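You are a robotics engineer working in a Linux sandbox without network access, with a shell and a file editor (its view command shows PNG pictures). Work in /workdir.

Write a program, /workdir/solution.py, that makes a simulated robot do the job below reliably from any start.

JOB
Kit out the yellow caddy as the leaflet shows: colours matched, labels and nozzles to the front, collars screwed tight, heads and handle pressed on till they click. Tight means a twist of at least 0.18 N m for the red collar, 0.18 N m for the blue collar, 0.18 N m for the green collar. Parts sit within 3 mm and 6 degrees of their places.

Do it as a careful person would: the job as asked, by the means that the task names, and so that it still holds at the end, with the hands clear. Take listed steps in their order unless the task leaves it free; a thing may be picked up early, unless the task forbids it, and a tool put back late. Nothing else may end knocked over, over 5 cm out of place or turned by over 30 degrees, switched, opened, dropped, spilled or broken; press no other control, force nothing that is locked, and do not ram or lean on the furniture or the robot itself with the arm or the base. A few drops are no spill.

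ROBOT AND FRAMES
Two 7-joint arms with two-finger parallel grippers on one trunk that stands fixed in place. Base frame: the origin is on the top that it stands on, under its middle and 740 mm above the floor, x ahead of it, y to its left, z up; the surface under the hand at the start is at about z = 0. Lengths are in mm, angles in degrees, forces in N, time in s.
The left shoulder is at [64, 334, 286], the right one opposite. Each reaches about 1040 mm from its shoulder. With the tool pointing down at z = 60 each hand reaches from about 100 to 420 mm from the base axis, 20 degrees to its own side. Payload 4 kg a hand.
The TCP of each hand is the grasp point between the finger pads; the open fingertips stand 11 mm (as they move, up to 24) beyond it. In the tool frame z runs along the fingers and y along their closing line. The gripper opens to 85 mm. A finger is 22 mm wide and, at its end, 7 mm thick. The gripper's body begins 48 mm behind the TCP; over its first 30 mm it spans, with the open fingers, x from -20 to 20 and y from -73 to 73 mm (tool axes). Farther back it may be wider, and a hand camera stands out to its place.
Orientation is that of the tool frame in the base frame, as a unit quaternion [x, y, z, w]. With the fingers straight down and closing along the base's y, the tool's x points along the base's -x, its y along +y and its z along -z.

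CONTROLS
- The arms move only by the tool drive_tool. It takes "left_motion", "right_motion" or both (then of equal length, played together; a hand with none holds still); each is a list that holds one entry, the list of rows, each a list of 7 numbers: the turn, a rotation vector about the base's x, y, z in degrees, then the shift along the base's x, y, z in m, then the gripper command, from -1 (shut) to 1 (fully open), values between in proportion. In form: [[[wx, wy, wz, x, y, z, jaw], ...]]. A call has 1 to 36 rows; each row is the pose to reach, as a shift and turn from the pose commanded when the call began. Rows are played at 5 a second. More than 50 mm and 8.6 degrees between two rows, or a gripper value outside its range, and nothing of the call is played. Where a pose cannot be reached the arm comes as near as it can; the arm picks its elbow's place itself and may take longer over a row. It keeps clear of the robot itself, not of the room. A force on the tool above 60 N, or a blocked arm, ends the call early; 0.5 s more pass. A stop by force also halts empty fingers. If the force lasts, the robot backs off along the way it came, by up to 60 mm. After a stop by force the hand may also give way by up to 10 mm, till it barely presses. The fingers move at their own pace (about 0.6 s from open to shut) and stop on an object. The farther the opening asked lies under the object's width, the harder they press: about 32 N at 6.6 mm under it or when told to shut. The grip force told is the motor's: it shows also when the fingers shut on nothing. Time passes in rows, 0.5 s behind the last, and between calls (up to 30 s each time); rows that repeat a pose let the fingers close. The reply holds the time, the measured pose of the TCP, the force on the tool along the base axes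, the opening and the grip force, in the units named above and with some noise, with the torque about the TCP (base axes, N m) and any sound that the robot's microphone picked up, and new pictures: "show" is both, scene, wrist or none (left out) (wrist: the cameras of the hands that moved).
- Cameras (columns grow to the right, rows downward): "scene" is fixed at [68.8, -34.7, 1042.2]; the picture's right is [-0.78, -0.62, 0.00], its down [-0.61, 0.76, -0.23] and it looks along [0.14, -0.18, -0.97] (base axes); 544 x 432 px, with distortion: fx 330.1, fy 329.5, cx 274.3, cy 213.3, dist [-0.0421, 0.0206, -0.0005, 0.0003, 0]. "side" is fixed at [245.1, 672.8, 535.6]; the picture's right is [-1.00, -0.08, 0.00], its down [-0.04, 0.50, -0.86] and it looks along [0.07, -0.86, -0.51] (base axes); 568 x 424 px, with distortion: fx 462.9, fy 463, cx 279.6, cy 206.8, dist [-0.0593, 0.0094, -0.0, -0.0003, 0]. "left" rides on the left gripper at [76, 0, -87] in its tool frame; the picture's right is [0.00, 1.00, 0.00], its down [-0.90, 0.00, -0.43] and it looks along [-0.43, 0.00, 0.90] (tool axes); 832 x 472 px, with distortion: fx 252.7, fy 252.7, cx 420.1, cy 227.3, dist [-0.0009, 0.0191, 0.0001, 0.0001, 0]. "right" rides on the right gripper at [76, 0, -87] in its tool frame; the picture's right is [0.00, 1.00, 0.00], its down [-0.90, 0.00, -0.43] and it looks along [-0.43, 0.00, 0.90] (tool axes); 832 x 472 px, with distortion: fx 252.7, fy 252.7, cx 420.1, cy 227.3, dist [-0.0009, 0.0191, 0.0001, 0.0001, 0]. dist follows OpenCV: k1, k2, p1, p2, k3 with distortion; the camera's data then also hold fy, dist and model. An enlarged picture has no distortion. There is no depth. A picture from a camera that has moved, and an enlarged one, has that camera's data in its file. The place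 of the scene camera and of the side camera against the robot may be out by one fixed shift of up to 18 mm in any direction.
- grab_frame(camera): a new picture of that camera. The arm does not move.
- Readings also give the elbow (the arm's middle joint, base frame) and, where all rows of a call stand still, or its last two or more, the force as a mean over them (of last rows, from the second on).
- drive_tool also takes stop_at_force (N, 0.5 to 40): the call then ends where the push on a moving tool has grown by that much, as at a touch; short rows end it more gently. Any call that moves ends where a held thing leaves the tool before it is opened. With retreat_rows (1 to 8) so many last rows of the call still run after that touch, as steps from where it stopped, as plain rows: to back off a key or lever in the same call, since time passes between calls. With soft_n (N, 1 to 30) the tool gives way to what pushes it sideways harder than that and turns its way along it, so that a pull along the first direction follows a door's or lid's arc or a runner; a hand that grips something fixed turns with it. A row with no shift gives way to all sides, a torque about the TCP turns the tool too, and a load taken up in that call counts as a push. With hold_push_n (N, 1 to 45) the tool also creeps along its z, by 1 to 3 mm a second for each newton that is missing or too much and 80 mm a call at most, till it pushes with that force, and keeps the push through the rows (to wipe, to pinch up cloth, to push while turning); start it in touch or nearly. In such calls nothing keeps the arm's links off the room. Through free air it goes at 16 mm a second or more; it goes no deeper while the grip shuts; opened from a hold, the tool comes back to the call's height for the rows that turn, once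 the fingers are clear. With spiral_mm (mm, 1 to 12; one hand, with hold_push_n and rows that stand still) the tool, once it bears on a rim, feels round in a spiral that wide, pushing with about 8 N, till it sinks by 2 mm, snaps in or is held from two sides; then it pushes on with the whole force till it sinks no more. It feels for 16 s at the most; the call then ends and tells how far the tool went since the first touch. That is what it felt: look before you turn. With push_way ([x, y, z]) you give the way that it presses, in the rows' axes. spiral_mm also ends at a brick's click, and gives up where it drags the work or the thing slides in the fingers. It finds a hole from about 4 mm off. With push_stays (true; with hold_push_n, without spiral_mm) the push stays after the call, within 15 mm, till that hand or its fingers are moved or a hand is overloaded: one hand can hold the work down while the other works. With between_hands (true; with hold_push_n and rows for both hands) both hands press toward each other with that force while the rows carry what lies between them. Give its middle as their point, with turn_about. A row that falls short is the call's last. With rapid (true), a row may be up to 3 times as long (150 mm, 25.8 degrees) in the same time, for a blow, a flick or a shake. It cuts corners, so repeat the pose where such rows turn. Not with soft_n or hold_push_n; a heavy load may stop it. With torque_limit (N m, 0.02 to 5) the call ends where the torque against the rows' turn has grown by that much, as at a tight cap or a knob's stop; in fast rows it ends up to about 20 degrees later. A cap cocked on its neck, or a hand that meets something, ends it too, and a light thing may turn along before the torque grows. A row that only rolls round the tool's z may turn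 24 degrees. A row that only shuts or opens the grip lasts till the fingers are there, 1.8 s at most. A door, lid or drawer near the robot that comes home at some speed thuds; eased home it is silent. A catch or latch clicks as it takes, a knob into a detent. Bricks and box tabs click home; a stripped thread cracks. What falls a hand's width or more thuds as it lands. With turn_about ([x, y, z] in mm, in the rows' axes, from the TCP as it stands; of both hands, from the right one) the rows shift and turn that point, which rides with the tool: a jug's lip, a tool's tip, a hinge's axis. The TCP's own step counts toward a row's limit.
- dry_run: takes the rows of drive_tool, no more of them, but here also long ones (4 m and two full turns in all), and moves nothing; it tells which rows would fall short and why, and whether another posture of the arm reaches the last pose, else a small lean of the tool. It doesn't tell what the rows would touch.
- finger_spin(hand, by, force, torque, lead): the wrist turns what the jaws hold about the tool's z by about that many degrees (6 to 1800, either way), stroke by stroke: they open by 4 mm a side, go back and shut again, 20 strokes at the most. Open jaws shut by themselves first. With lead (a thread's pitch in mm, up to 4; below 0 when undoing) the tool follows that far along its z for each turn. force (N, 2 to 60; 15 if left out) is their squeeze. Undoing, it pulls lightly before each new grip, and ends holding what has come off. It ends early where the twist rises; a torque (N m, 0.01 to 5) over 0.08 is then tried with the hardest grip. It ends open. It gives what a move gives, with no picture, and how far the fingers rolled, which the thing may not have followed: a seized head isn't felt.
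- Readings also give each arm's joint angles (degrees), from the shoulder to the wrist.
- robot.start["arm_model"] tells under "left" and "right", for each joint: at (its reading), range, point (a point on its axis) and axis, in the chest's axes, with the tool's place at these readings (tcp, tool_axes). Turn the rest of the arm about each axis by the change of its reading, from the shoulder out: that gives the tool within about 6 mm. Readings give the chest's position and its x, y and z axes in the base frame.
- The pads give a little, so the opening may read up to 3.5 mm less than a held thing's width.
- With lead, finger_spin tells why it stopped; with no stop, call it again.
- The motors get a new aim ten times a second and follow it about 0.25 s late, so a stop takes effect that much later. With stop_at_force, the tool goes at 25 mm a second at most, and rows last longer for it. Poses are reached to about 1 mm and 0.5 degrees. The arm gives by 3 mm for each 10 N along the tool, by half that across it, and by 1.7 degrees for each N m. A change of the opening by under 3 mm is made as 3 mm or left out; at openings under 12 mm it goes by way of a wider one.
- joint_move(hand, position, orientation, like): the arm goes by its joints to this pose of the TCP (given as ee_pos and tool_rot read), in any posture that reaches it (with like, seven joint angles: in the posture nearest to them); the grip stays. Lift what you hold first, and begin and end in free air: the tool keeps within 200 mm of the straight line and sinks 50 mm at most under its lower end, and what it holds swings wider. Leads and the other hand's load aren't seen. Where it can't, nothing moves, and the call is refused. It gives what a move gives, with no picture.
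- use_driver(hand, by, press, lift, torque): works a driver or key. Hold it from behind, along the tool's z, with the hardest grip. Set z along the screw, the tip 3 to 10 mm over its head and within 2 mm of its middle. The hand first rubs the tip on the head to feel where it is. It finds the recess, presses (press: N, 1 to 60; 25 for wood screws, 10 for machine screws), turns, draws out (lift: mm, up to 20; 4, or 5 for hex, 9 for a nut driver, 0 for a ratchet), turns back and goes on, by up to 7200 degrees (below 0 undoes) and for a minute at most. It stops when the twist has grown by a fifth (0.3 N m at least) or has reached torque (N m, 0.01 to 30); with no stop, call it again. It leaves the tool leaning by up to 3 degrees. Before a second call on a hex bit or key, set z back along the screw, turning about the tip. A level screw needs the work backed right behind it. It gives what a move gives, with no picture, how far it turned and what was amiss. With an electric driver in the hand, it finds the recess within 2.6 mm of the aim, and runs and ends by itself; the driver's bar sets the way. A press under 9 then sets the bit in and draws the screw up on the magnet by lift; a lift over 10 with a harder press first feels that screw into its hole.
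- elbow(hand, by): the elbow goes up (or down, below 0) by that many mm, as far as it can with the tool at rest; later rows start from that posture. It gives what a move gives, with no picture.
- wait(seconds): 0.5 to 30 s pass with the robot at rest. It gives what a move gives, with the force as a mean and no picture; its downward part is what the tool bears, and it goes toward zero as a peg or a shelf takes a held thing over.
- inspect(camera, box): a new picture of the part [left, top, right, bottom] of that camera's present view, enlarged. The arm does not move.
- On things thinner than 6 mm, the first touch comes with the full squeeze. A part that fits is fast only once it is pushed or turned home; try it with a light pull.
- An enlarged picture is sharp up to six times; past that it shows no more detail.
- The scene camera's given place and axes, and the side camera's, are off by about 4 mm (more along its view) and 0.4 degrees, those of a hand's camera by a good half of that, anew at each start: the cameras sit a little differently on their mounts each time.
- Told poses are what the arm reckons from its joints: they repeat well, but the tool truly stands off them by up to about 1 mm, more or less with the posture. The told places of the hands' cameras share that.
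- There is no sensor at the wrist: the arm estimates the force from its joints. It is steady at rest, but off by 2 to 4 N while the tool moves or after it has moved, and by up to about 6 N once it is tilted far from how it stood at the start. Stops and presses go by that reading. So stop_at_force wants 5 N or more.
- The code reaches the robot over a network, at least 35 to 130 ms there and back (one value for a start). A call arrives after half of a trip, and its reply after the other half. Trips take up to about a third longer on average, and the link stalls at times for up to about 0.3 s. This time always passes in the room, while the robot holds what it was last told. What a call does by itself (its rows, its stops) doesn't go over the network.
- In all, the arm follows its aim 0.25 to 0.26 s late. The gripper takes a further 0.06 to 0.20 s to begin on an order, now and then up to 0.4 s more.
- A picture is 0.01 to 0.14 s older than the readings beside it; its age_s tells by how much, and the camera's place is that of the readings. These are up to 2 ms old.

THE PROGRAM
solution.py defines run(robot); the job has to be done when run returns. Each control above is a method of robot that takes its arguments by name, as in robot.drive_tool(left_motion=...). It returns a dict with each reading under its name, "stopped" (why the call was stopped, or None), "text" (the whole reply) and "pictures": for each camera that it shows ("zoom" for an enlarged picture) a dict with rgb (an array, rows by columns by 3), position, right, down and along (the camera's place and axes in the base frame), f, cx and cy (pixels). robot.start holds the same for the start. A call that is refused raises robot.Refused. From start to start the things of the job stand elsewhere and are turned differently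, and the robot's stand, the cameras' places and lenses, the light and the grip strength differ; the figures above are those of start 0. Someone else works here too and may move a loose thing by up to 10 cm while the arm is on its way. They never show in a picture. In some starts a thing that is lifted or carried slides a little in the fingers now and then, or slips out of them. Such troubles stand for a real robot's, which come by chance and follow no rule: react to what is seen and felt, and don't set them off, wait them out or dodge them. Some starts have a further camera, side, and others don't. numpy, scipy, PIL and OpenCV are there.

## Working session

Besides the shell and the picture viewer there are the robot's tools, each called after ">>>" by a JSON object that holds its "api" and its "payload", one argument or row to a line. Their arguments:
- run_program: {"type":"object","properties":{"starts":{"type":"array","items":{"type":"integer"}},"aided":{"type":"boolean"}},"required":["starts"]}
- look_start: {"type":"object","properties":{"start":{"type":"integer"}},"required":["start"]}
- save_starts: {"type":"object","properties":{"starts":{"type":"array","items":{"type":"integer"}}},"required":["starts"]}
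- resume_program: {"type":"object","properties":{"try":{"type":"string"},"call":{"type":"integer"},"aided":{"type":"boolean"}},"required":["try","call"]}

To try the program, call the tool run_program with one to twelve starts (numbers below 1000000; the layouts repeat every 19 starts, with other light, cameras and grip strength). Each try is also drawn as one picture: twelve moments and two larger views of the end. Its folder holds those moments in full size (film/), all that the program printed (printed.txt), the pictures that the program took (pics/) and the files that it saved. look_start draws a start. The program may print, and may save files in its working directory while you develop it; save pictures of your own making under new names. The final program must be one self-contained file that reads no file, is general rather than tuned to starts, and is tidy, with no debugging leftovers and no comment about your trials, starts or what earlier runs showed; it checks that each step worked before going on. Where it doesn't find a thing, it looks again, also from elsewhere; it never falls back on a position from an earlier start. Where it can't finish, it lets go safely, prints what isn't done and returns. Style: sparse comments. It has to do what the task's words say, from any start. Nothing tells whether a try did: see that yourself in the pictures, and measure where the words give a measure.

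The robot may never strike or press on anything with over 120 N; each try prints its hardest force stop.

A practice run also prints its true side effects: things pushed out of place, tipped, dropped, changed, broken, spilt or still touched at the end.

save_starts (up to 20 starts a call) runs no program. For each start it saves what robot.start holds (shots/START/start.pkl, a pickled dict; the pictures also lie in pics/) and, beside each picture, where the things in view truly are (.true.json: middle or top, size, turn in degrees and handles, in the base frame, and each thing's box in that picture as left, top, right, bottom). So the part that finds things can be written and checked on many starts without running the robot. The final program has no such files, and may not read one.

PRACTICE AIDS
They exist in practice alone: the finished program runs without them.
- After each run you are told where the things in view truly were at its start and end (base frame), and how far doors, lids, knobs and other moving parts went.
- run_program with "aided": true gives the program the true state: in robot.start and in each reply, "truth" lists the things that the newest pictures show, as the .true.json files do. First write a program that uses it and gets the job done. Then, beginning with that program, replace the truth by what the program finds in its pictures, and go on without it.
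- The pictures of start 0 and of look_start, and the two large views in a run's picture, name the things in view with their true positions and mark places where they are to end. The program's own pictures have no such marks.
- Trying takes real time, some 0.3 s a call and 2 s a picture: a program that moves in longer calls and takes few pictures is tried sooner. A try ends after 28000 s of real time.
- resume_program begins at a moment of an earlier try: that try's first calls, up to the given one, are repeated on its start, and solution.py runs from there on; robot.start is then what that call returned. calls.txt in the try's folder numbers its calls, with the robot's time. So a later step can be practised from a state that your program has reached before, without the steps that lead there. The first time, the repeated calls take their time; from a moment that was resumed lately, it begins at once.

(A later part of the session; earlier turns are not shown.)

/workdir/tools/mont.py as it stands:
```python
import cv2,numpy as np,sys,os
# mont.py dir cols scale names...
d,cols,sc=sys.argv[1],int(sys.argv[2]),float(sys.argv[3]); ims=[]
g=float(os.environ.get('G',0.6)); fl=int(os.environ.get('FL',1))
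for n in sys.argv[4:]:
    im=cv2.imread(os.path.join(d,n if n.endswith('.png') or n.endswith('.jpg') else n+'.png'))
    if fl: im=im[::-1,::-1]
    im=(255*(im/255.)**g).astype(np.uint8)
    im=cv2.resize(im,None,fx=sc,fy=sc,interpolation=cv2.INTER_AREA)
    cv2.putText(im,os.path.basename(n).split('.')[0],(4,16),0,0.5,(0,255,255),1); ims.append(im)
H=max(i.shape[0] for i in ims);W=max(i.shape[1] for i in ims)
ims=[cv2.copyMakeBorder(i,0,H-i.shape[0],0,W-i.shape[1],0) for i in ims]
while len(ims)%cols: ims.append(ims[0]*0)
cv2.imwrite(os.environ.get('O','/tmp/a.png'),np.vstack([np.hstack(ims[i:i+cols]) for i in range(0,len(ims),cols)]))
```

```bash
cd /workdir; cat > src/00_head.py <<'E'
"""Kits out the cleaning caddy: bottles, dip tubes, collars, heads, brush, pumice block, handle.

Lengths are in mm and angles in degrees. A pose is a 4 x 4 matrix in the base frame.
"""
import itertools

import cv2
import numpy as np
from scipy import ndimage
from scipy.spatial.transform import Rotation

EX, EY, EZ = np.eye(3)
COLOURS = ("red", "blue", "green")


class Trouble(Exception):
    """A step did not work."""


# ---------------------------------------------------------------- poses

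def wrap(angle, period=360.0):
    return (angle + period / 2) % period - period / 2


def unit(v):
    return v / np.maximum(np.linalg.norm(v, axis=-1, keepdims=True), 1e-9)


def shift(x=0.0, y=0.0, z=0.0):
    pose = np.eye(4)
    pose[:3, 3] = x, y, z
    return pose


def turn(axis, angle=1.0):
    pose = np.eye(4)
    pose[:3, :3] = cv2.Rodrigues(np.radians(np.asarray(axis, float) * angle))[0]
    return pose


def inverse(pose):
    return np.linalg.inv(pose)


def apply(pose, points):
    return np.asarray(points, float) @ pose[:3, :3].T + pose[:3, 3]


def nudged(pose, step):
    """Shifts by step[:3] and turns about the pose's own origin by step[3:], in outer axes."""
    out = pose.copy()
    out[:3, :3] = turn(step[3:])[:3, :3] @ pose[:3, :3]
    out[:3, 3] += step[:3]
    return out


def difference(a, b):
    """The step that nudges a into b."""
    spin = Rotation.from_matrix(b[:3, :3] @ a[:3, :3].T).as_rotvec(degrees=True)
    return np.r_[b[:3, 3] - a[:3, 3], spin]


def gap(a, b):
    step = difference(a, b)
    return np.linalg.norm(step[:3]), np.linalg.norm(step[3:])


def heading(v):
    return np.degrees(np.arctan2(v[1], v[0]))


def lean(v):
    return np.degrees(np.arccos(np.clip(v[2], -1, 1)))


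def upright(x, y, z=0.0, yaw=0.0):
    return shift(x, y, z) @ turn(EZ, yaw)


def pointing_down(x, y, z, yaw, tilt=0.0):
    """A tool pose with its camera toward yaw; tilt swings the fingers toward the camera's side."""
    return upright(x, y, z, yaw) @ turn(EX, 180) @ turn(EY, tilt)
E
cat > src/10_mesh.py <<'E'


# ---------------------------------------------------------------- shapes

def ring(hx, hy, r, z, n=6):
    """A rounded rectangle at height z."""
    a = (np.arange(4 * n) + 0.5) * np.pi / (2 * n)
    c, s = np.cos(a), np.sin(a)
    reach = r / np.sqrt(c[0]) if n > 1 else r / c[0]
    return np.c_[np.sign(c) * (hx - r) + reach * c, np.sign(s) * (hy - r) + reach * s, np.full(4 * n, z)]


def lathe(*profile, n=6):
    return np.array([ring(r, r, r, z, n) for r, z in profile])


def capped(rings):
    rings = np.asarray(rings, float)
    ends = [r.mean(0) + 0.01 * (r - r.mean(0)) for r in (rings[0], rings[-1])]
    return np.array([ends[0], *rings, ends[1]])


def block(hx, hy, z0, z1, r=0.1, n=1):
    return capped([ring(hx, hy, r, z0, n), ring(hx, hy, r, z1, n)])


def slab(outline, half):
    """An outline in the y-z plane, drawn out along x."""
    y, z = np.transpose(outline).astype(float)
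    if np.sum(y * np.roll(z, -1) - z * np.roll(y, -1)) < 0:
        y, z = y[::-1], z[::-1]
    return capped([np.c_[np.full(len(y), x), y, z] for x in (-half, half)])


class Mesh:
    """Surfaces lofted through stacks of rings, with the edges that a camera can see on them."""

    def __init__(self, *lofts, lines=()):
        quads, ends, sides = [], [], []
        for rings in lofts:
            after = np.roll(rings, -1, 1)
            faces = np.stack([rings[:-1], after[:-1], after[1:], rings[1:]], 2)
            number = sum(map(len, quads)) + np.arange(faces[..., 0, 0].size).reshape(faces.shape[:2])
            padded = np.vstack([number[:1], number, number[-1:]])
            quads.append(faces.reshape(-1, 4, 3))
            ends += [np.stack([rings, after], 2), np.stack([rings[:-1], rings[1:]], 2)]
            sides += [np.stack([padded[:-1], padded[1:]], 2), np.stack([np.roll(number, 1, 1), number], 2)]
        self.quads = np.vstack(quads)
        self.ends = np.vstack([e.reshape(-1, 2, 3) for e in ends])
        self.sides = np.vstack([s.reshape(-1, 2) for s in sides])
        cross = np.cross(self.quads[:, 2] - self.quads[:, 0], self.quads[:, 3] - self.quads[:, 1])
        self.normals, self.areas = unit(cross), np.linalg.norm(cross, axis=1) / 2
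        self.sharp = np.einsum("ij,ij->i", *self.normals[self.sides.T]) < 0.62
        for z in lines:
            self.sharp |= np.abs(self.ends[:, :, 2] - z).max(1) < 0.01
        self.corners = self.quads.reshape(-1, 3)
        self.low, self.high = self.corners.min(0), self.corners.max(0)
        self.middle = (self.low + self.high) / 2
        self.radius = np.linalg.norm(self.corners - self.middle, axis=1).max()

    def hides(self, eye, points, slack=1.0):
        """Which of the points lie behind this mesh, seen from eye (all in the mesh's frame)."""
        quads = self.quads - eye
        depth = np.einsum("ij,ij->i", self.normals, quads[:, 0])
        front = (depth < 0) & (self.areas > 0.3)
        quads, rays = quads[front], points - eye
        walls = unit(np.cross(quads, np.roll(quads, -1, 1))).astype(np.float32)
        ways = unit(rays).astype(np.float32)
        inside = np.ones((len(points), len(quads)), bool)
        for k in range(4):
            inside &= ways @ walls[:, k].T <= 1e-7
        i, j = np.nonzero(inside)
        hit = depth[front][j] / np.minimum(np.einsum("ij,ij->i", ways[i], self.normals[front][j]), -1e-6)
        hidden = np.zeros(len(points), bool)
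        hidden[i[hit < np.linalg.norm(rays[i], axis=1) - slack]] = True
        return hidden

    def marks(self, eye, spacing):
        """Edge numbers and fractions of points along the outlines and creases that face eye."""
        front = (np.einsum("ij,ij->i", self.normals, self.quads[:, 0] - eye) < 0)[self.sides]
        shown = np.nonzero((front[:, 0] != front[:, 1]) | (self.sharp & front.any(1)))[0]
        run = np.r_[0, np.cumsum(np.linalg.norm(np.diff(self.ends[shown], axis=1)[:, 0], axis=1))]
        along = np.arange(spacing / 2, run[-1], spacing)
        k = np.searchsorted(run, along) - 1
        return shown[k], (along - run[k]) / (run[k + 1] - run[k])

    def edges(self, eye, spacing):
        number, part = self.marks(eye, spacing)
        a, b = self.ends[number, 0], self.ends[number, 1]
        points = a + part[:, None] * (b - a)
        seen = ~self.hides(eye, points)
        return points[seen], unit(b - a)[seen]
E
cat > src/30_view.py <<'E'


# ---------------------------------------------------------------- pictures

class View:
    """An undistorted picture with its camera's pose."""

    def __init__(self, picture, mount=np.eye(4)):
        self.f, self.centre = picture["f"], np.array([picture["cx"], picture["cy"]])
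        rgb = np.ascontiguousarray(picture["rgb"])
        if picture.get("dist") is not None:
            lens = np.array([[self.f, 0, self.centre[0]], [0, self.f, self.centre[1]], [0, 0, 1]])
            true_lens = lens.copy()
            true_lens[1, 1] = picture.get("fy", self.f)
            rgb = cv2.undistort(rgb, true_lens, np.asarray(picture["dist"], float), None, lens)
        self.rgb = rgb
        self.size = np.array(rgb.shape[1::-1])
        self.told = shift(*picture["position"])
        axes = np.transpose([picture["right"], picture["down"], picture["along"]])
        self.told[:3, :3] = Rotation.from_matrix(axes).as_matrix()
        self.pose = self.told @ mount
        self.screens = []
        self.masks = {}
        self.tones = np.log(cv2.GaussianBlur(rgb.astype(np.float32), (0, 0), 0.8) + 20)

    @property
    def eye(self):
        return self.pose[:3, 3]

    def project(self, points):
        local = (points - self.eye) @ self.pose[:3, :3]
        return self.centre + self.f * local[..., :2] / np.maximum(local[..., 2:], 1e-3)

    def rays(self, pixels):
        flat = (np.asarray(pixels, float) - self.centre) / self.f
        return unit(flat @ self.pose[:3, :2].T + self.pose[:3, 2])

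    def on_plane(self, pixels, z):
        rays = self.rays(pixels)
        return self.eye + rays * (z - self.eye[2]) / np.minimum(rays[..., 2:], -1e-3)

    def framed(self, points, border=3):
        pixels = self.project(points)
        return ((pixels > border) & (pixels < self.size - 1 - border)).all(-1)

    def shows(self, points, screens=()):
        """Which points are in the picture and not behind the gripper or the given (mesh, pose) pairs."""
        seen = self.framed(points)
        for mesh, pose in [*self.screens, *screens]:
            back = inverse(pose)
            eye, local = apply(back, self.eye), apply(back, points)
            rays = local - eye
            part = np.clip(rays @ (mesh.middle - eye) / np.einsum("ij,ij->i", rays, rays), 0, 1)
            near = seen & (np.linalg.norm(eye + part[:, None] * rays - mesh.middle, axis=1) < mesh.radius)
            if near.any():
                seen[near] = ~mesh.hides(eye, local[near])
        return seen


def sample(image, pixels):
    """Bilinear look-up for an (n, m, 2) array of pixels."""
    pixels = np.clip(pixels, -10, 5000).astype(np.float32)
    return np.concatenate([cv2.remap(image, pixels[k:k + 20000], None, cv2.INTER_LINEAR, borderMode=cv2.BORDER_REPLICATE)
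                           for k in range(0, len(pixels), 20000)])


class Probes:
    """Short search lines across a model's edges in one picture."""

    def __init__(self, view, points, ways, reach):
        pixels = view.project(points)
        along = view.project(points + 0.1 * ways) - pixels
        self.scale = np.median(view.f / np.abs((points - view.eye) @ view.pose[:3, 2]))
        along = unit(along)
        across = along[:, ::-1] * [1, -1]
        self.points = points
        self.slope = np.stack([np.einsum("ij,ij->i", view.project(points + 0.1 * e) - pixels, across) * 10
                               for e in np.eye(3)], 1)
        self.half = int(np.clip(reach * self.scale, 4, 70)) + 2
        line = pixels[:, None] + np.arange(-self.half - 1, self.half + 2)[:, None] * across[:, None]
        tones = sum(sample(view.tones, line + k * along[:, None]) for k in (-3, -1.5, 0, 1.5, 3)) / 5
        steep = np.linalg.norm(tones[:, 2:] - tones[:, :-2], axis=2) / 2
        before, here, after = steep[:, :-2], steep[:, 1:-1], steep[:, 2:]
        peak = (here > before) & (here >= after)
        self.offsets = np.arange(1 - self.half, self.half) + peak * (after - before) / np.maximum(
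            2 * (2 * here - before - after), 1e-9)
        self.strength = peak * here ** 2 / (here ** 2 + 0.03 ** 2) * np.sqrt(here / (steep.max(1, keepdims=True) + 1e-9))

    def pull(self, moved, width):
        """For probes whose edges have moved so many pixels: the way to the picture's edge, and its weight."""
        miss = self.offsets - moved[:, None]
        weight = self.strength * np.exp(-0.5 * (miss / max(width * self.scale, 0.8)) ** 2)
        best = np.arange(len(miss)), weight.argmax(1)
        return miss[best], weight[best]

    def jacobian(self, origin):
        return np.c_[self.slope, np.radians(np.cross(self.points - origin, self.slope))]
E
cat > dev/shape.py <<'E'
import pickle,glob
for f in ('00_head','10_mesh','30_view'): exec(open(f'/workdir/src/{f}.py').read())
np.set_printoptions(precision=2,suppress=True,linewidth=150)
def load(path,mount=np.zeros(6)): return View(pickle.load(open(path+'.pkl','rb'))[0],nudged(np.eye(4),mount))
def draw(v,items,g=0.6):
    im=(255*(v.rgb[:,:,::-1]/255.)**g).astype(np.uint8).copy()
    for mesh,pose in items:
        p,w=mesh.edges(apply(inverse(pose),v.eye),max(0.5,4*np.linalg.norm(apply(pose,mesh.middle)-v.eye)/v.f))
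        for u in v.project(apply(pose,p)):
            if abs(u).max()<3000: cv2.circle(im,tuple(int(round(a*16)) for a in u),12,(255,0,255),-1,cv2.LINE_AA,4)
    return im
def sheet(ims,cols=2,out='/tmp/a.png',sc=1):
    ims=[cv2.resize(i,(int(832*sc),int(474*sc)),interpolation=cv2.INTER_AREA) for i in ims]
    while len(ims)%cols: ims.append(ims[0]*0)
    cv2.imwrite(out,np.vstack([np.hstack(ims[i:i+cols]) for i in range(0,len(ims),cols)]))
def shapefit(jobs,P,free,mount,fitmount=False,widths=(2,1.5,1,0.7,0.5,0.4,0.3),prior=3.):
    """jobs: list of (views, make(P)->(mesh,pose))"""
    P=dict(P); mount=np.array(mount,float)
    for wd in widths:
        rows=[]
        for views,make in jobs:
            mesh,pose=make(P); alts=[make({**P,k:P[k]+0.05}) for k in free]
            for v in views:
                v.pose=v.told@nudged(np.eye(4),mount) if not hasattr(v,'fixed') else v.pose
                eye=apply(inverse(pose),v.eye); n,t=mesh.marks(eye,max(0.7,mesh.radius/60))
                pts=lambda m:m.ends[n,0]+t[:,None]*(m.ends[n,1]-m.ends[n,0])
                ok=~mesh.hides(eye,pts(mesh))&v.shows(apply(pose,pts(mesh)))
                if ok.sum()<5: continue
                n,t=n[ok],t[ok]; X=apply(pose,pts(mesh))
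                pr=Probes(v,X,unit(mesh.ends[n,1]-mesh.ends[n,0])@pose[:3,:3].T,3*wd)
                J=np.stack([np.einsum('ij,ij->i',apply(po,pts(m))-X,pr.slope)/0.05 for m,po in alts],1)
                Jc=-pr.jacobian(v.eye); Jc=np.c_[Jc[:,:3]@v.told[:3,:3],Jc[:,3:]@v.told[:3,:3]]*fitmount*(not hasattr(v,'fixed'))
                rows.append((pr,np.c_[J,Jc]))
        d=np.zeros(len(free)+6); L=np.r_[np.full(len(free),1/prior**2),np.full(3,1/4.),np.full(3,1/0.06)]*10
        for it in range(8):
            H=np.diag(L); g=-L*(d+np.r_[np.zeros(len(free)),mount*fitmount]); sc=[]
            for pr,J in rows:
                r,w=pr.pull(J@d,wd); H=H+J.T@(J*w[:,None]); g=g+J.T@(w*r); sc.append((w.mean(),np.sqrt((w*r*r).sum()/w.sum())))
            d+=np.linalg.solve(H,g)
        for k,x in zip(free,d): P[k]+=x
        mount+=d[-6:]
    print('score',np.array(sc).T,'mount',mount); print({k:round(float(P[k]),2) for k in free})
    return P,mount
E
cat > dev/f1.py <<'E'
exec(open('/workdir/dev/shape.py').read())
D='/workdir/runs/005_start0/'
def pocket(x,y,hx,hy,r,top,t,fl,n=3):
    ri=max(r-t,0.3)
    return np.array([ring(hx,hy,r,fl,n),ring(hx,hy,r,top,n),ring(hx-t,hy-t,ri,top,n),ring(hx-t,hy-t,ri,fl,n)])+[x,y,0]
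def caddy(P):
    g=type('G',(),P)
    L=[block(g.W,g.D,0,g.fl,2,2)[1:]]+[pocket(k*g.px,g.py,g.ph,g.ph,g.pr,g.pz,g.pt,g.fl) for k in(-1,0,1)]
    L+=[pocket(g.cx,g.cy,g.cr,g.cr,g.cr,g.cz,g.ct,g.fl,8),pocket(g.sx,g.sy,g.sa,g.sb,g.sr,g.sz,g.st,g.fl),pocket(g.ux,g.uy,g.ua,g.ub,g.ur,g.uz,g.ut,g.fl)]
    return Mesh(*L,lines=[0]),upright(g.X,g.Y,0,g.A)
P=dict(X=288,Y=-56,A=-88,W=135,D=75,fl=8,px=88,py=-37,ph=32,pr=6,pz=43,pt=2,cx=-88,cy=42,cr=26,cz=48,ct=2,sx=0,sy=42,sa=15,sb=11,sr=3,sz=57,st=2,ux=88,uy=42,ua=33,ub=19,ur=4,uz=48,ut=2)
if __name__=='__main__':
  V=[load(D+f'C{i}') for i in range(4)]
  P,m=shapefit([(V,caddy)],P,['X','Y','A'],np.zeros(6),True,(4,3,2,2))
  P,m=shapefit([(V,caddy)],P,[k for k in P if k not in('W','D','fl','pt','ct','st','ut','pr','sr','ur')],m,True,(3,2,2,1.5,1,1))
  P,m=shapefit([(V,caddy)],P,[k for k in P if k not in('W','D')],m,True,(1,.7,.5,.4,.3))
  sheet([draw(v,[caddy(P)]) for v in V])
E
time python3 dev/f1.py
```

```text
score [[0.74 0.74 0.74 0.74]
 [1.63 1.68 1.7  1.75]] mount [1.12 1.09 3.04 0.36 0.07 0.02]
{'X': 287.62, 'Y': -55.74, 'A': -88.08}
score [[0.77 0.76 0.76 0.73]
 [0.83 0.8  0.84 0.85]] mount [0.88 0.58 0.99 0.21 0.13 0.01]
{'X': 288.08, 'Y': -56.42, 'A': -88.02, 'px': 91.61, 'py': -37.06, 'ph': 31.17, 'pz': 45.24, 'cx': -91.26, 'cy': 41.18, 'cr': 24.32, 'cz': 47.3, 'sx': 0.41, 'sy': 41.0, 'sa': 14.21, 'sb': 10.23, 'sz': 57.27, 'ux': 92.07, 'uy': 42.02, 'ua': 31.81, 'ub': 18.43, 'uz': 46.1}
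score [[0.72 0.76 0.72 0.71]
 [0.43 0.39 0.46 0.41]] mount [ 0.59 -0.01  0.44  0.07  0.17  0.03]
{'X': 288.1, 'Y': -56.56, 'A': -88.03, 'fl': 8.35, 'px': 91.8, 'py': -37.17, 'ph': 31.22, 'pr': 7.07, 'pz': 44.54, 'pt': -0.0, 'cx': -91.86, 'cy': 41.06, 'cr': 24.43, 'cz': 46.03, 'ct': 2.64, 'sx': 0.33, 'sy': 41.06, 'sa': 14.27, 'sb': 10.38, 'sr': 3.34, 'sz': 57.46, 'st': 2.07, 'ux': 92.33, 'uy': 42.09, 'ua': 31.56, 'ub': 18.52, 'ur': 5.23, 'uz': 46.17, 'ut': 2.03}
real	0m1.510s
user	0m2.619s
sys	0m0.111s
```

View /tmp/a.png

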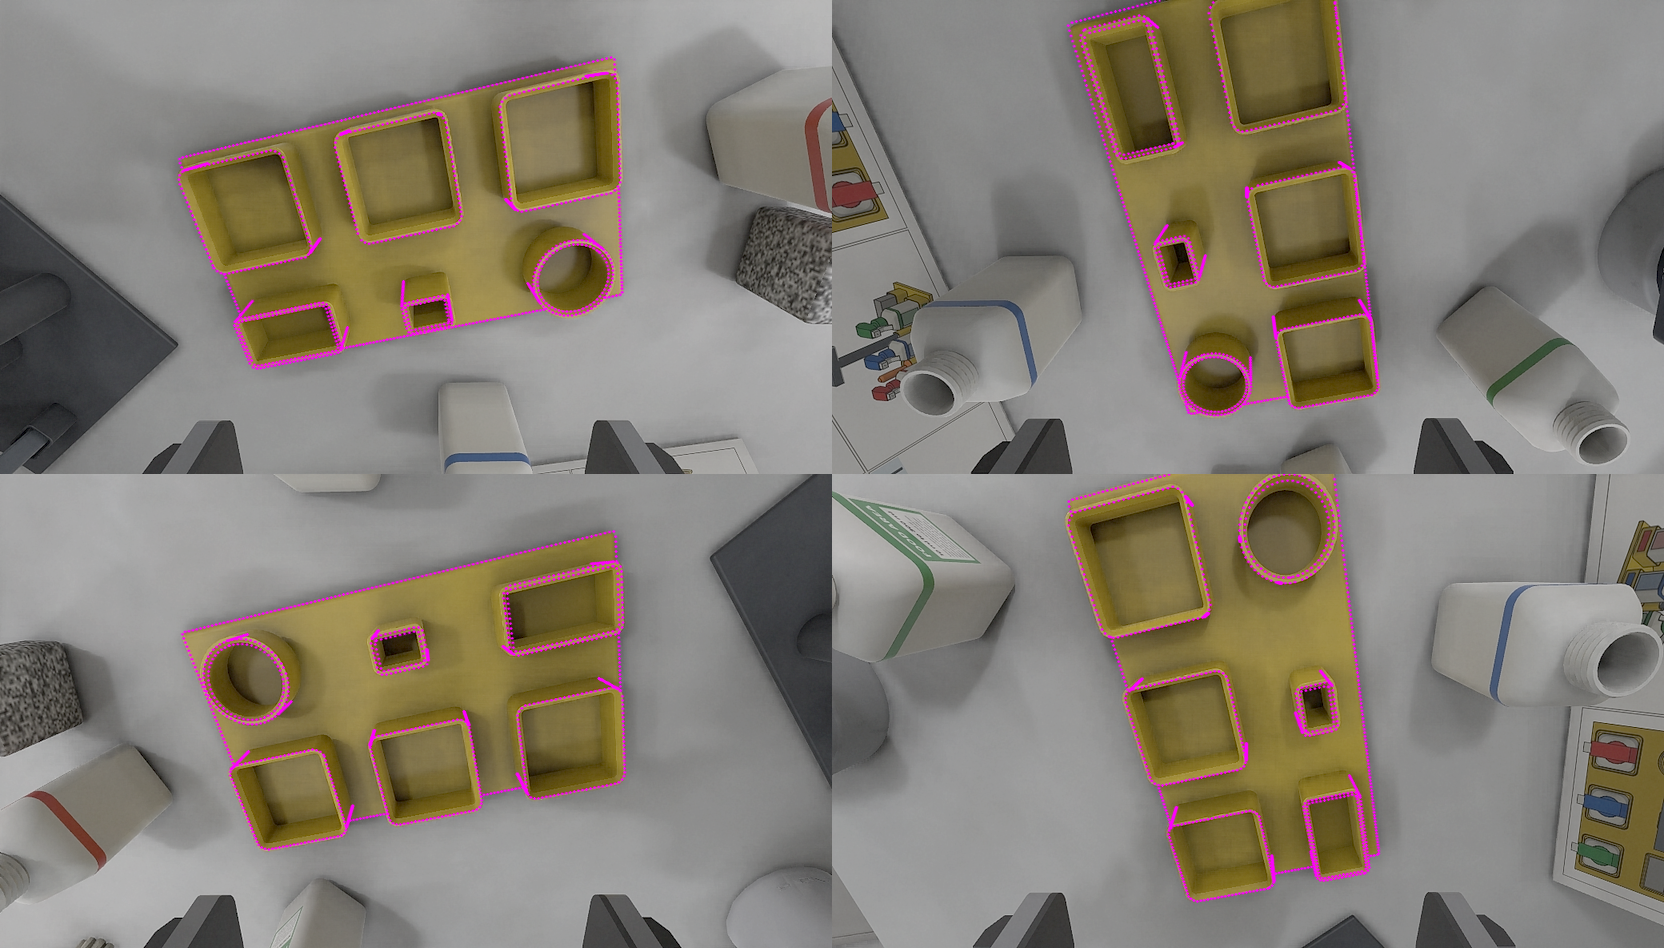

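```bash
cd /workdir; cat > dev/f2.py <<'E'
__name__='x'
exec(open('/workdir/dev/f1.py').read())
P.update({'X': 288.1, 'Y': -56.56, 'A': -88.03, 'fl': 8, 'px': 92, 'py': -37, 'ph': 32.3, 'pr': 7.07, 'pz': 44, 'pt': 2.2, 'cx': -92, 'cy': 41.06, 'cr': 24.43, 'cz': 46.03, 'ct': 2.64, 'sx': 0, 'sy': 41.06, 'sa': 14.27, 'sb': 10.38, 'sr': 3.34, 'sz': 57.46, 'st': 2.07, 'ux': 92, 'uy': 41, 'ua': 32.5, 'ub': 18.52, 'ur': 5.23, 'uz': 46.17, 'ut': 2.03})
V=[load(D+f'C{i}') for i in range(4)]+[load(f'/workdir/runs/003_start0/C{i}') for i in range(2)]
P,m=shapefit([(V,caddy)],P,[k for k in P if k not in('W','D')],[ 0.59,-0.01,0.44,0.07,0.17,0.03],True,(.7,.6,.5,.4,.3))
def bottle(P,k):
    g=type('G',(),P)
    R=[ring(g.h,g.h,g.r,z) for z in(g.z0,g.b0,g.b1,g.s0)]+list(lathe((g.nr,g.s1),(g.nr,g.top),(g.ni,g.top),(g.ni,g.s1)))
    return Mesh(capped(R),lines=[g.b0,g.b1]),upright(P['X'+k],P['Y'+k],0,P['A'+k])
B=dict(h=27,r=8,z0=1,b0=91,b1=99,s0=102,nr=13.5,s1=121,top=140,ni=11,Xr=264,Yr=165,Ar=107,Xg=128,Yg=49,Ag=128,Xb=442,Yb=-36,Ab=81)
import os
L=lambda n,r=range(5):[load(D+f'{n}{i}') for i in r if os.path.exists(D+f'{n}{i}.pkl')]
VB,VG=L('B'),L('G')
B,_=shapefit([(VB,lambda P:bottle(P,'r')),(VG+[V[1]],lambda P:bottle(P,'g')),([V[1],V[3]],lambda P:bottle(P,'b'))],B,[k for k in B if k not in('s0','s1')],m)
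def brush(P):
    g=type('G',(),P)
    return Mesh(capped(lathe((g.r0,0),(g.r0,g.z1-.1),(g.r1,g.z1),(g.r1,g.z2),(g.r2,g.z3),(g.r3,g.z4),(g.r4,g.top)))),upright(g.X,g.Y)
U=dict(r0=16,z1=20,r1=19,z2=28,r2=7,z3=40,r3=9,z4=108,r4=6,top=118,X=118,Y=258)
VR=L('R')+[load('/workdir/runs/003_start0/B1')]
U,_=shapefit([(VR,brush)],U,list(U),m)
sheet([draw(V[4],[caddy(P)])]+[draw(v,[bottle(B,'r')]) for v in VB[:2]]+[draw(v,[bottle(B,'g')]) for v in VG]+[draw(v,[brush(U)]) for v in VR],3,sc=0.8)
E
time python3 dev/f2.py
```

```text
score [[0.75 0.78 0.71 0.69 0.63 0.68]
 [0.43 0.37 0.48 0.48 0.46 0.48]] mount [ 0.25 -0.29  1.3   0.1   0.19  0.12]
{'X': 288.11, 'Y': -56.51, 'A': -88.11, 'fl': 7.42, 'px': 91.85, 'py': -37.21, 'ph': 31.21, 'pr': 7.13, 'pz': 43.45, 'pt': -0.02, 'cx': -92.26, 'cy': 41.78, 'cr': 24.73, 'cz': 43.35, 'ct': 3.53, 'sx': 0.27, 'sy': 41.06, 'sa': 14.28, 'sb': 10.5, 'sr': 4.02, 'sz': 56.4, 'st': 2.31, 'ux': 92.19, 'uy': 41.15, 'ua': 31.83, 'ub': 17.65, 'ur': 5.92, 'uz': 45.01, 'ut': 0.0}
score [[0.55 0.52 0.56 0.51 0.61 0.54 0.46 0.53 0.52]
 [0.71 0.8  0.71 0.89 0.57 0.83 0.67 0.49 0.57]] mount [ 0.25 -0.29  1.3   0.1   0.19  0.12]
{'h': 26.8, 'r': 8.62, 'z0': 2.26, 'b0': 88.35, 'b1': 96.58, 'nr': 12.37, 'top': 140.78, 'ni': 12.52, 'Xr': 264.17, 'Yr': 164.95, 'Ar': 106.92, 'Xg': 128.03, 'Yg': 49.23, 'Ag': 127.96, 'Xb': 441.37, 'Yb': -36.41, 'Ab': 80.93}
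score [[0.66 0.66 0.42 0.62]
 [0.63 0.63 0.78 0.55]] mount [ 0.25 -0.29  1.3   0.1   0.19  0.12]
{'r0': 18.38, 'z1': 22.63, 'r1': 18.65, 'z2': 30.84, 'r2': 7.41, 'z3': 38.4, 'r3': 9.82, 'z4': 110.43, 'r4': 6.01, 'top': 117.6, 'X': 117.68, 'Y': 258.46}
real	0m1.653s
user	0m2.295s
sys	0m0.149s
```

View /tmp/a.png

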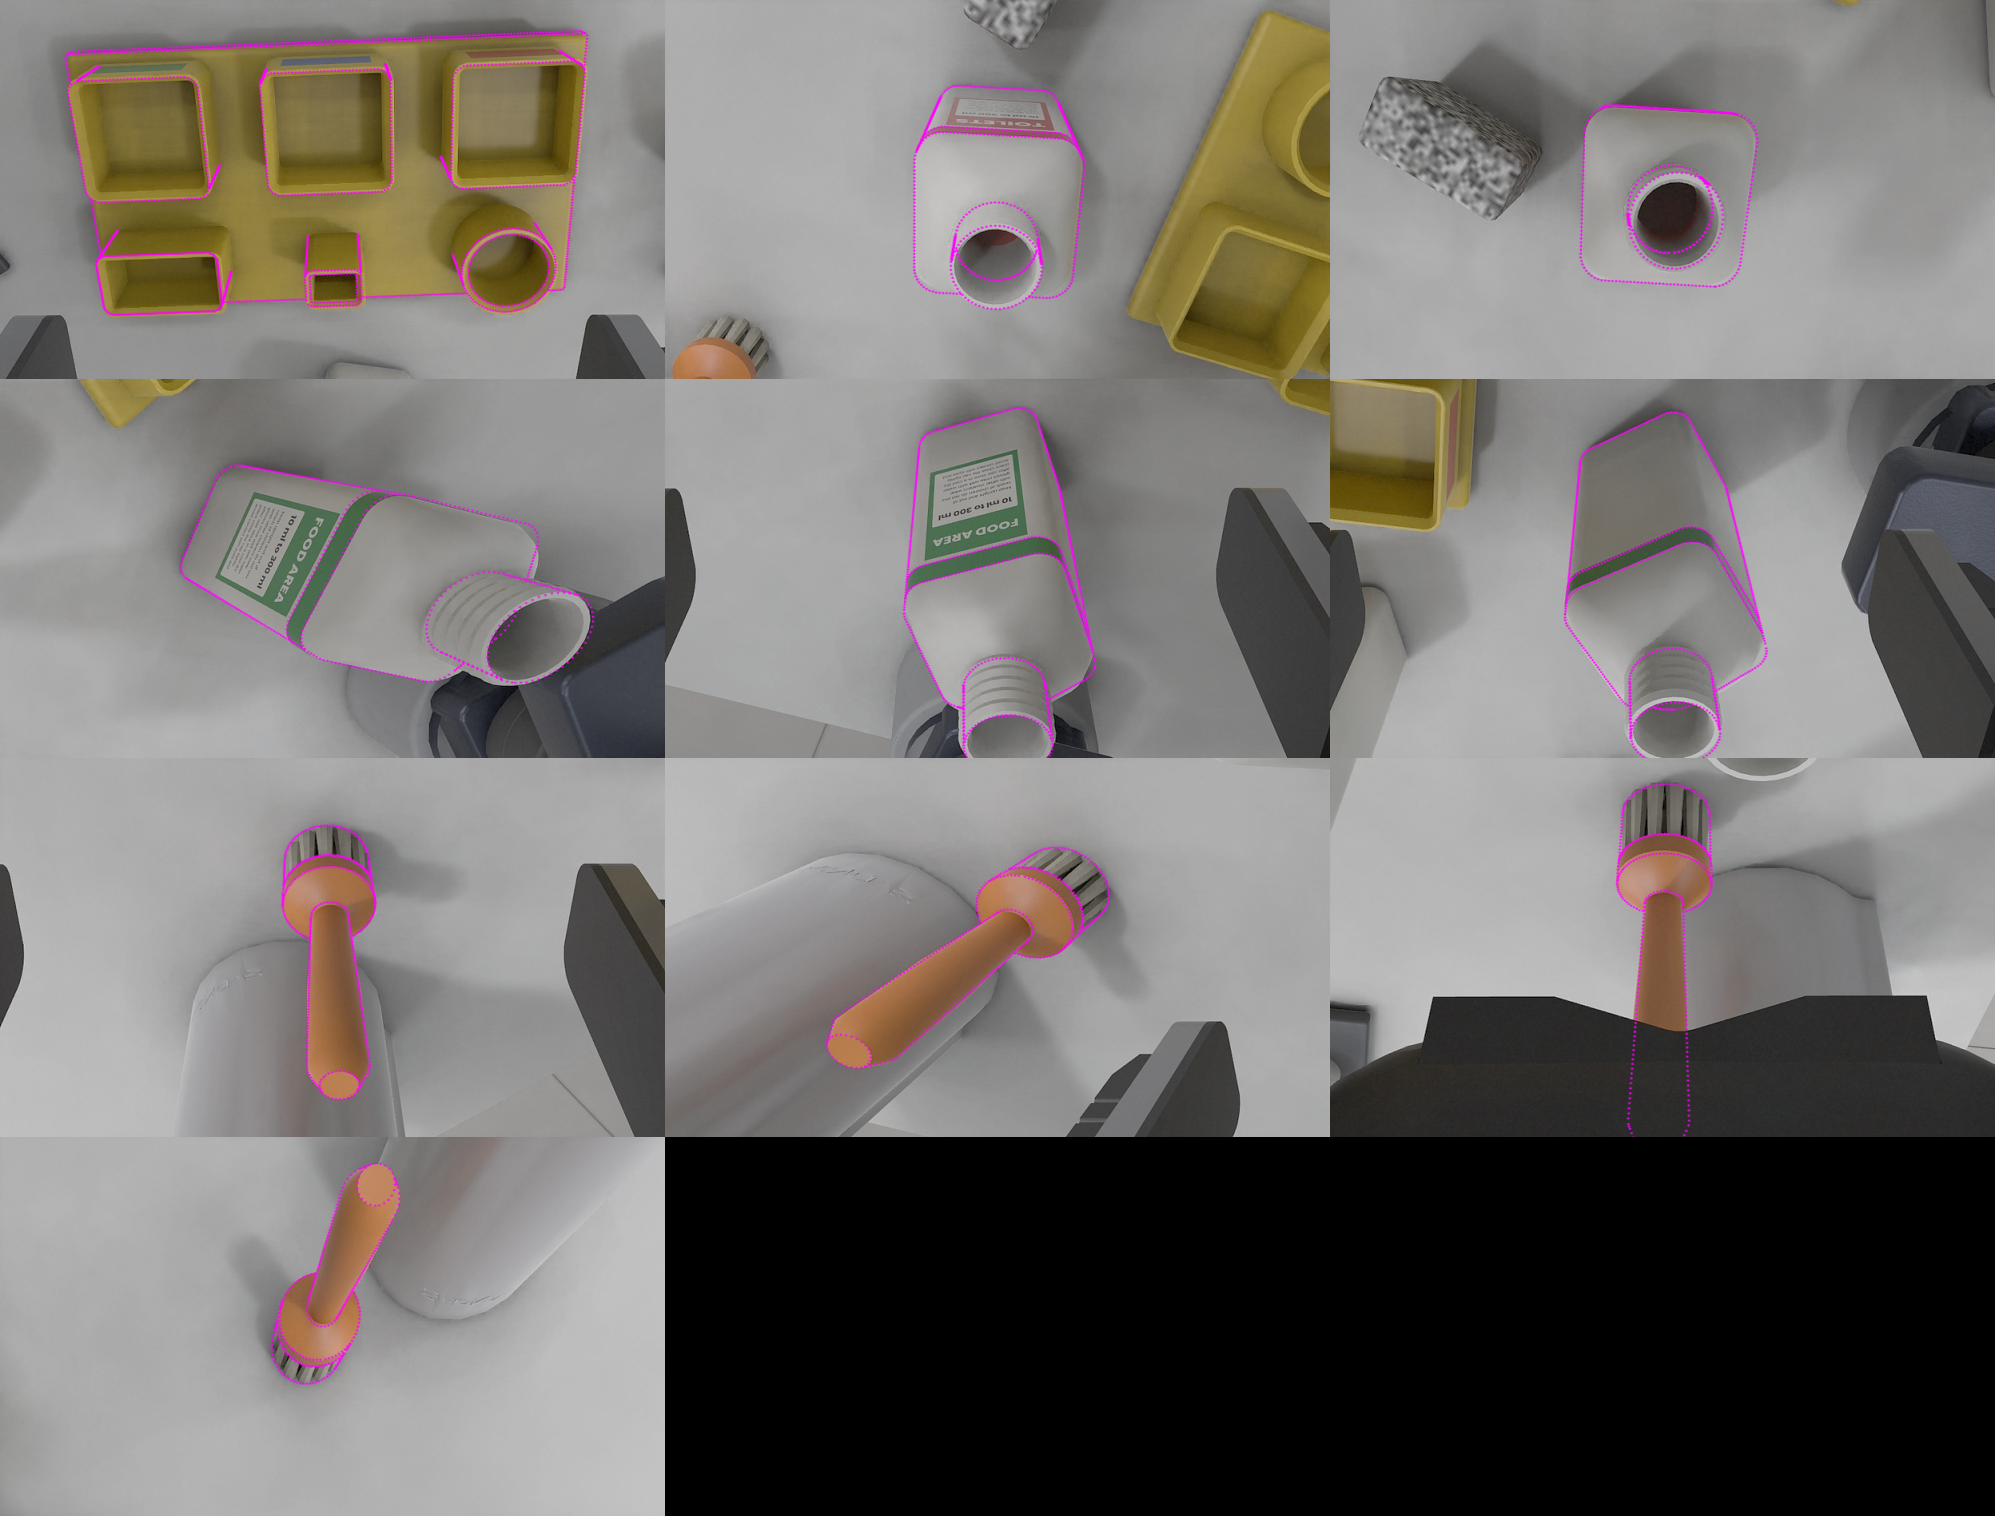

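```bash
cd /workdir; cat >> dev/shape.py <<'E'
def rect(v,pose,xr,yr,s=8,g=0.6,step=10):
    xs=np.arange(xr[0],xr[1],1/s); ys=np.arange(yr[1],yr[0],-1/s); X,Y=np.meshgrid(xs,ys)
    im=sample(v.rgb,v.project(apply(pose,np.dstack([X,Y,0*X]))))[:,:,::-1].astype(float)
    im=(255*np.clip(im/np.percentile(im,99.5),0,1)**g).astype(np.uint8).copy()
    for x in range(-(-xr[0]//step)*step,xr[1],step):
        cv2.putText(im,str(x),(int((x-xr[0])*s)-8,12),0,0.4,(255,0,255),1)
        for y in range(-(-yr[0]//step)*step,yr[1],step):
            cv2.drawMarker(im,(int((x-xr[0])*s),int((yr[1]-y)*s)),(255,0,255),0,5)
            cv2.putText(im,str(y),(0,int((yr[1]-y)*s)+4),0,0.4,(255,0,255),1)
    return im
def row(ims):
    H=max(i.shape[0] for i in ims); return np.hstack([cv2.copyMakeBorder(i,0,H-i.shape[0],0,4,0) for i in ims])
def col(ims):
    W=max(i.shape[1] for i in ims); return np.vstack([cv2.copyMakeBorder(i,0,4,0,W-i.shape[1],0) for i in ims])
E
cat > /tmp/r.py <<'E'
exec(open('/workdir/dev/shape.py').read())
D='/workdir/runs/005_start0/'
m=[ 0.25,-0.29,1.3,0.1,0.19,0.12]
v=load('/workdir/runs/003_start0/C1',m); C=upright(288.1,-56.5,0,-88.1)
a=[rect(v,C@shift(0,-37,43.5),(-38,38),(-38,38),8,1),rect(v,C@shift(0,41,57),(-20,20),(-20,20),12,1,5),rect(load(D+'B1',m),upright(264,165,140),(-20,20),(-20,20),12,1,5)]
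H=upright(233,-398,20,-104)
b=[rect(load(D+f'K{i}'),upright(233,-398,z,-104),(-45,45),(-40,45),7) for i,z in((0,32),(1,32),(1,20))]
cv2.imwrite('/tmp/a.png',col([row(a),row(b)]))
E
python3 /tmp/r.py; FL=0 O=/tmp/b.png python3 tools/mont.py runs/005_start0 3 0.7 H3 J4 J1 N3 N4 N0 O1 U3 T1
```

```text
(no output)
```

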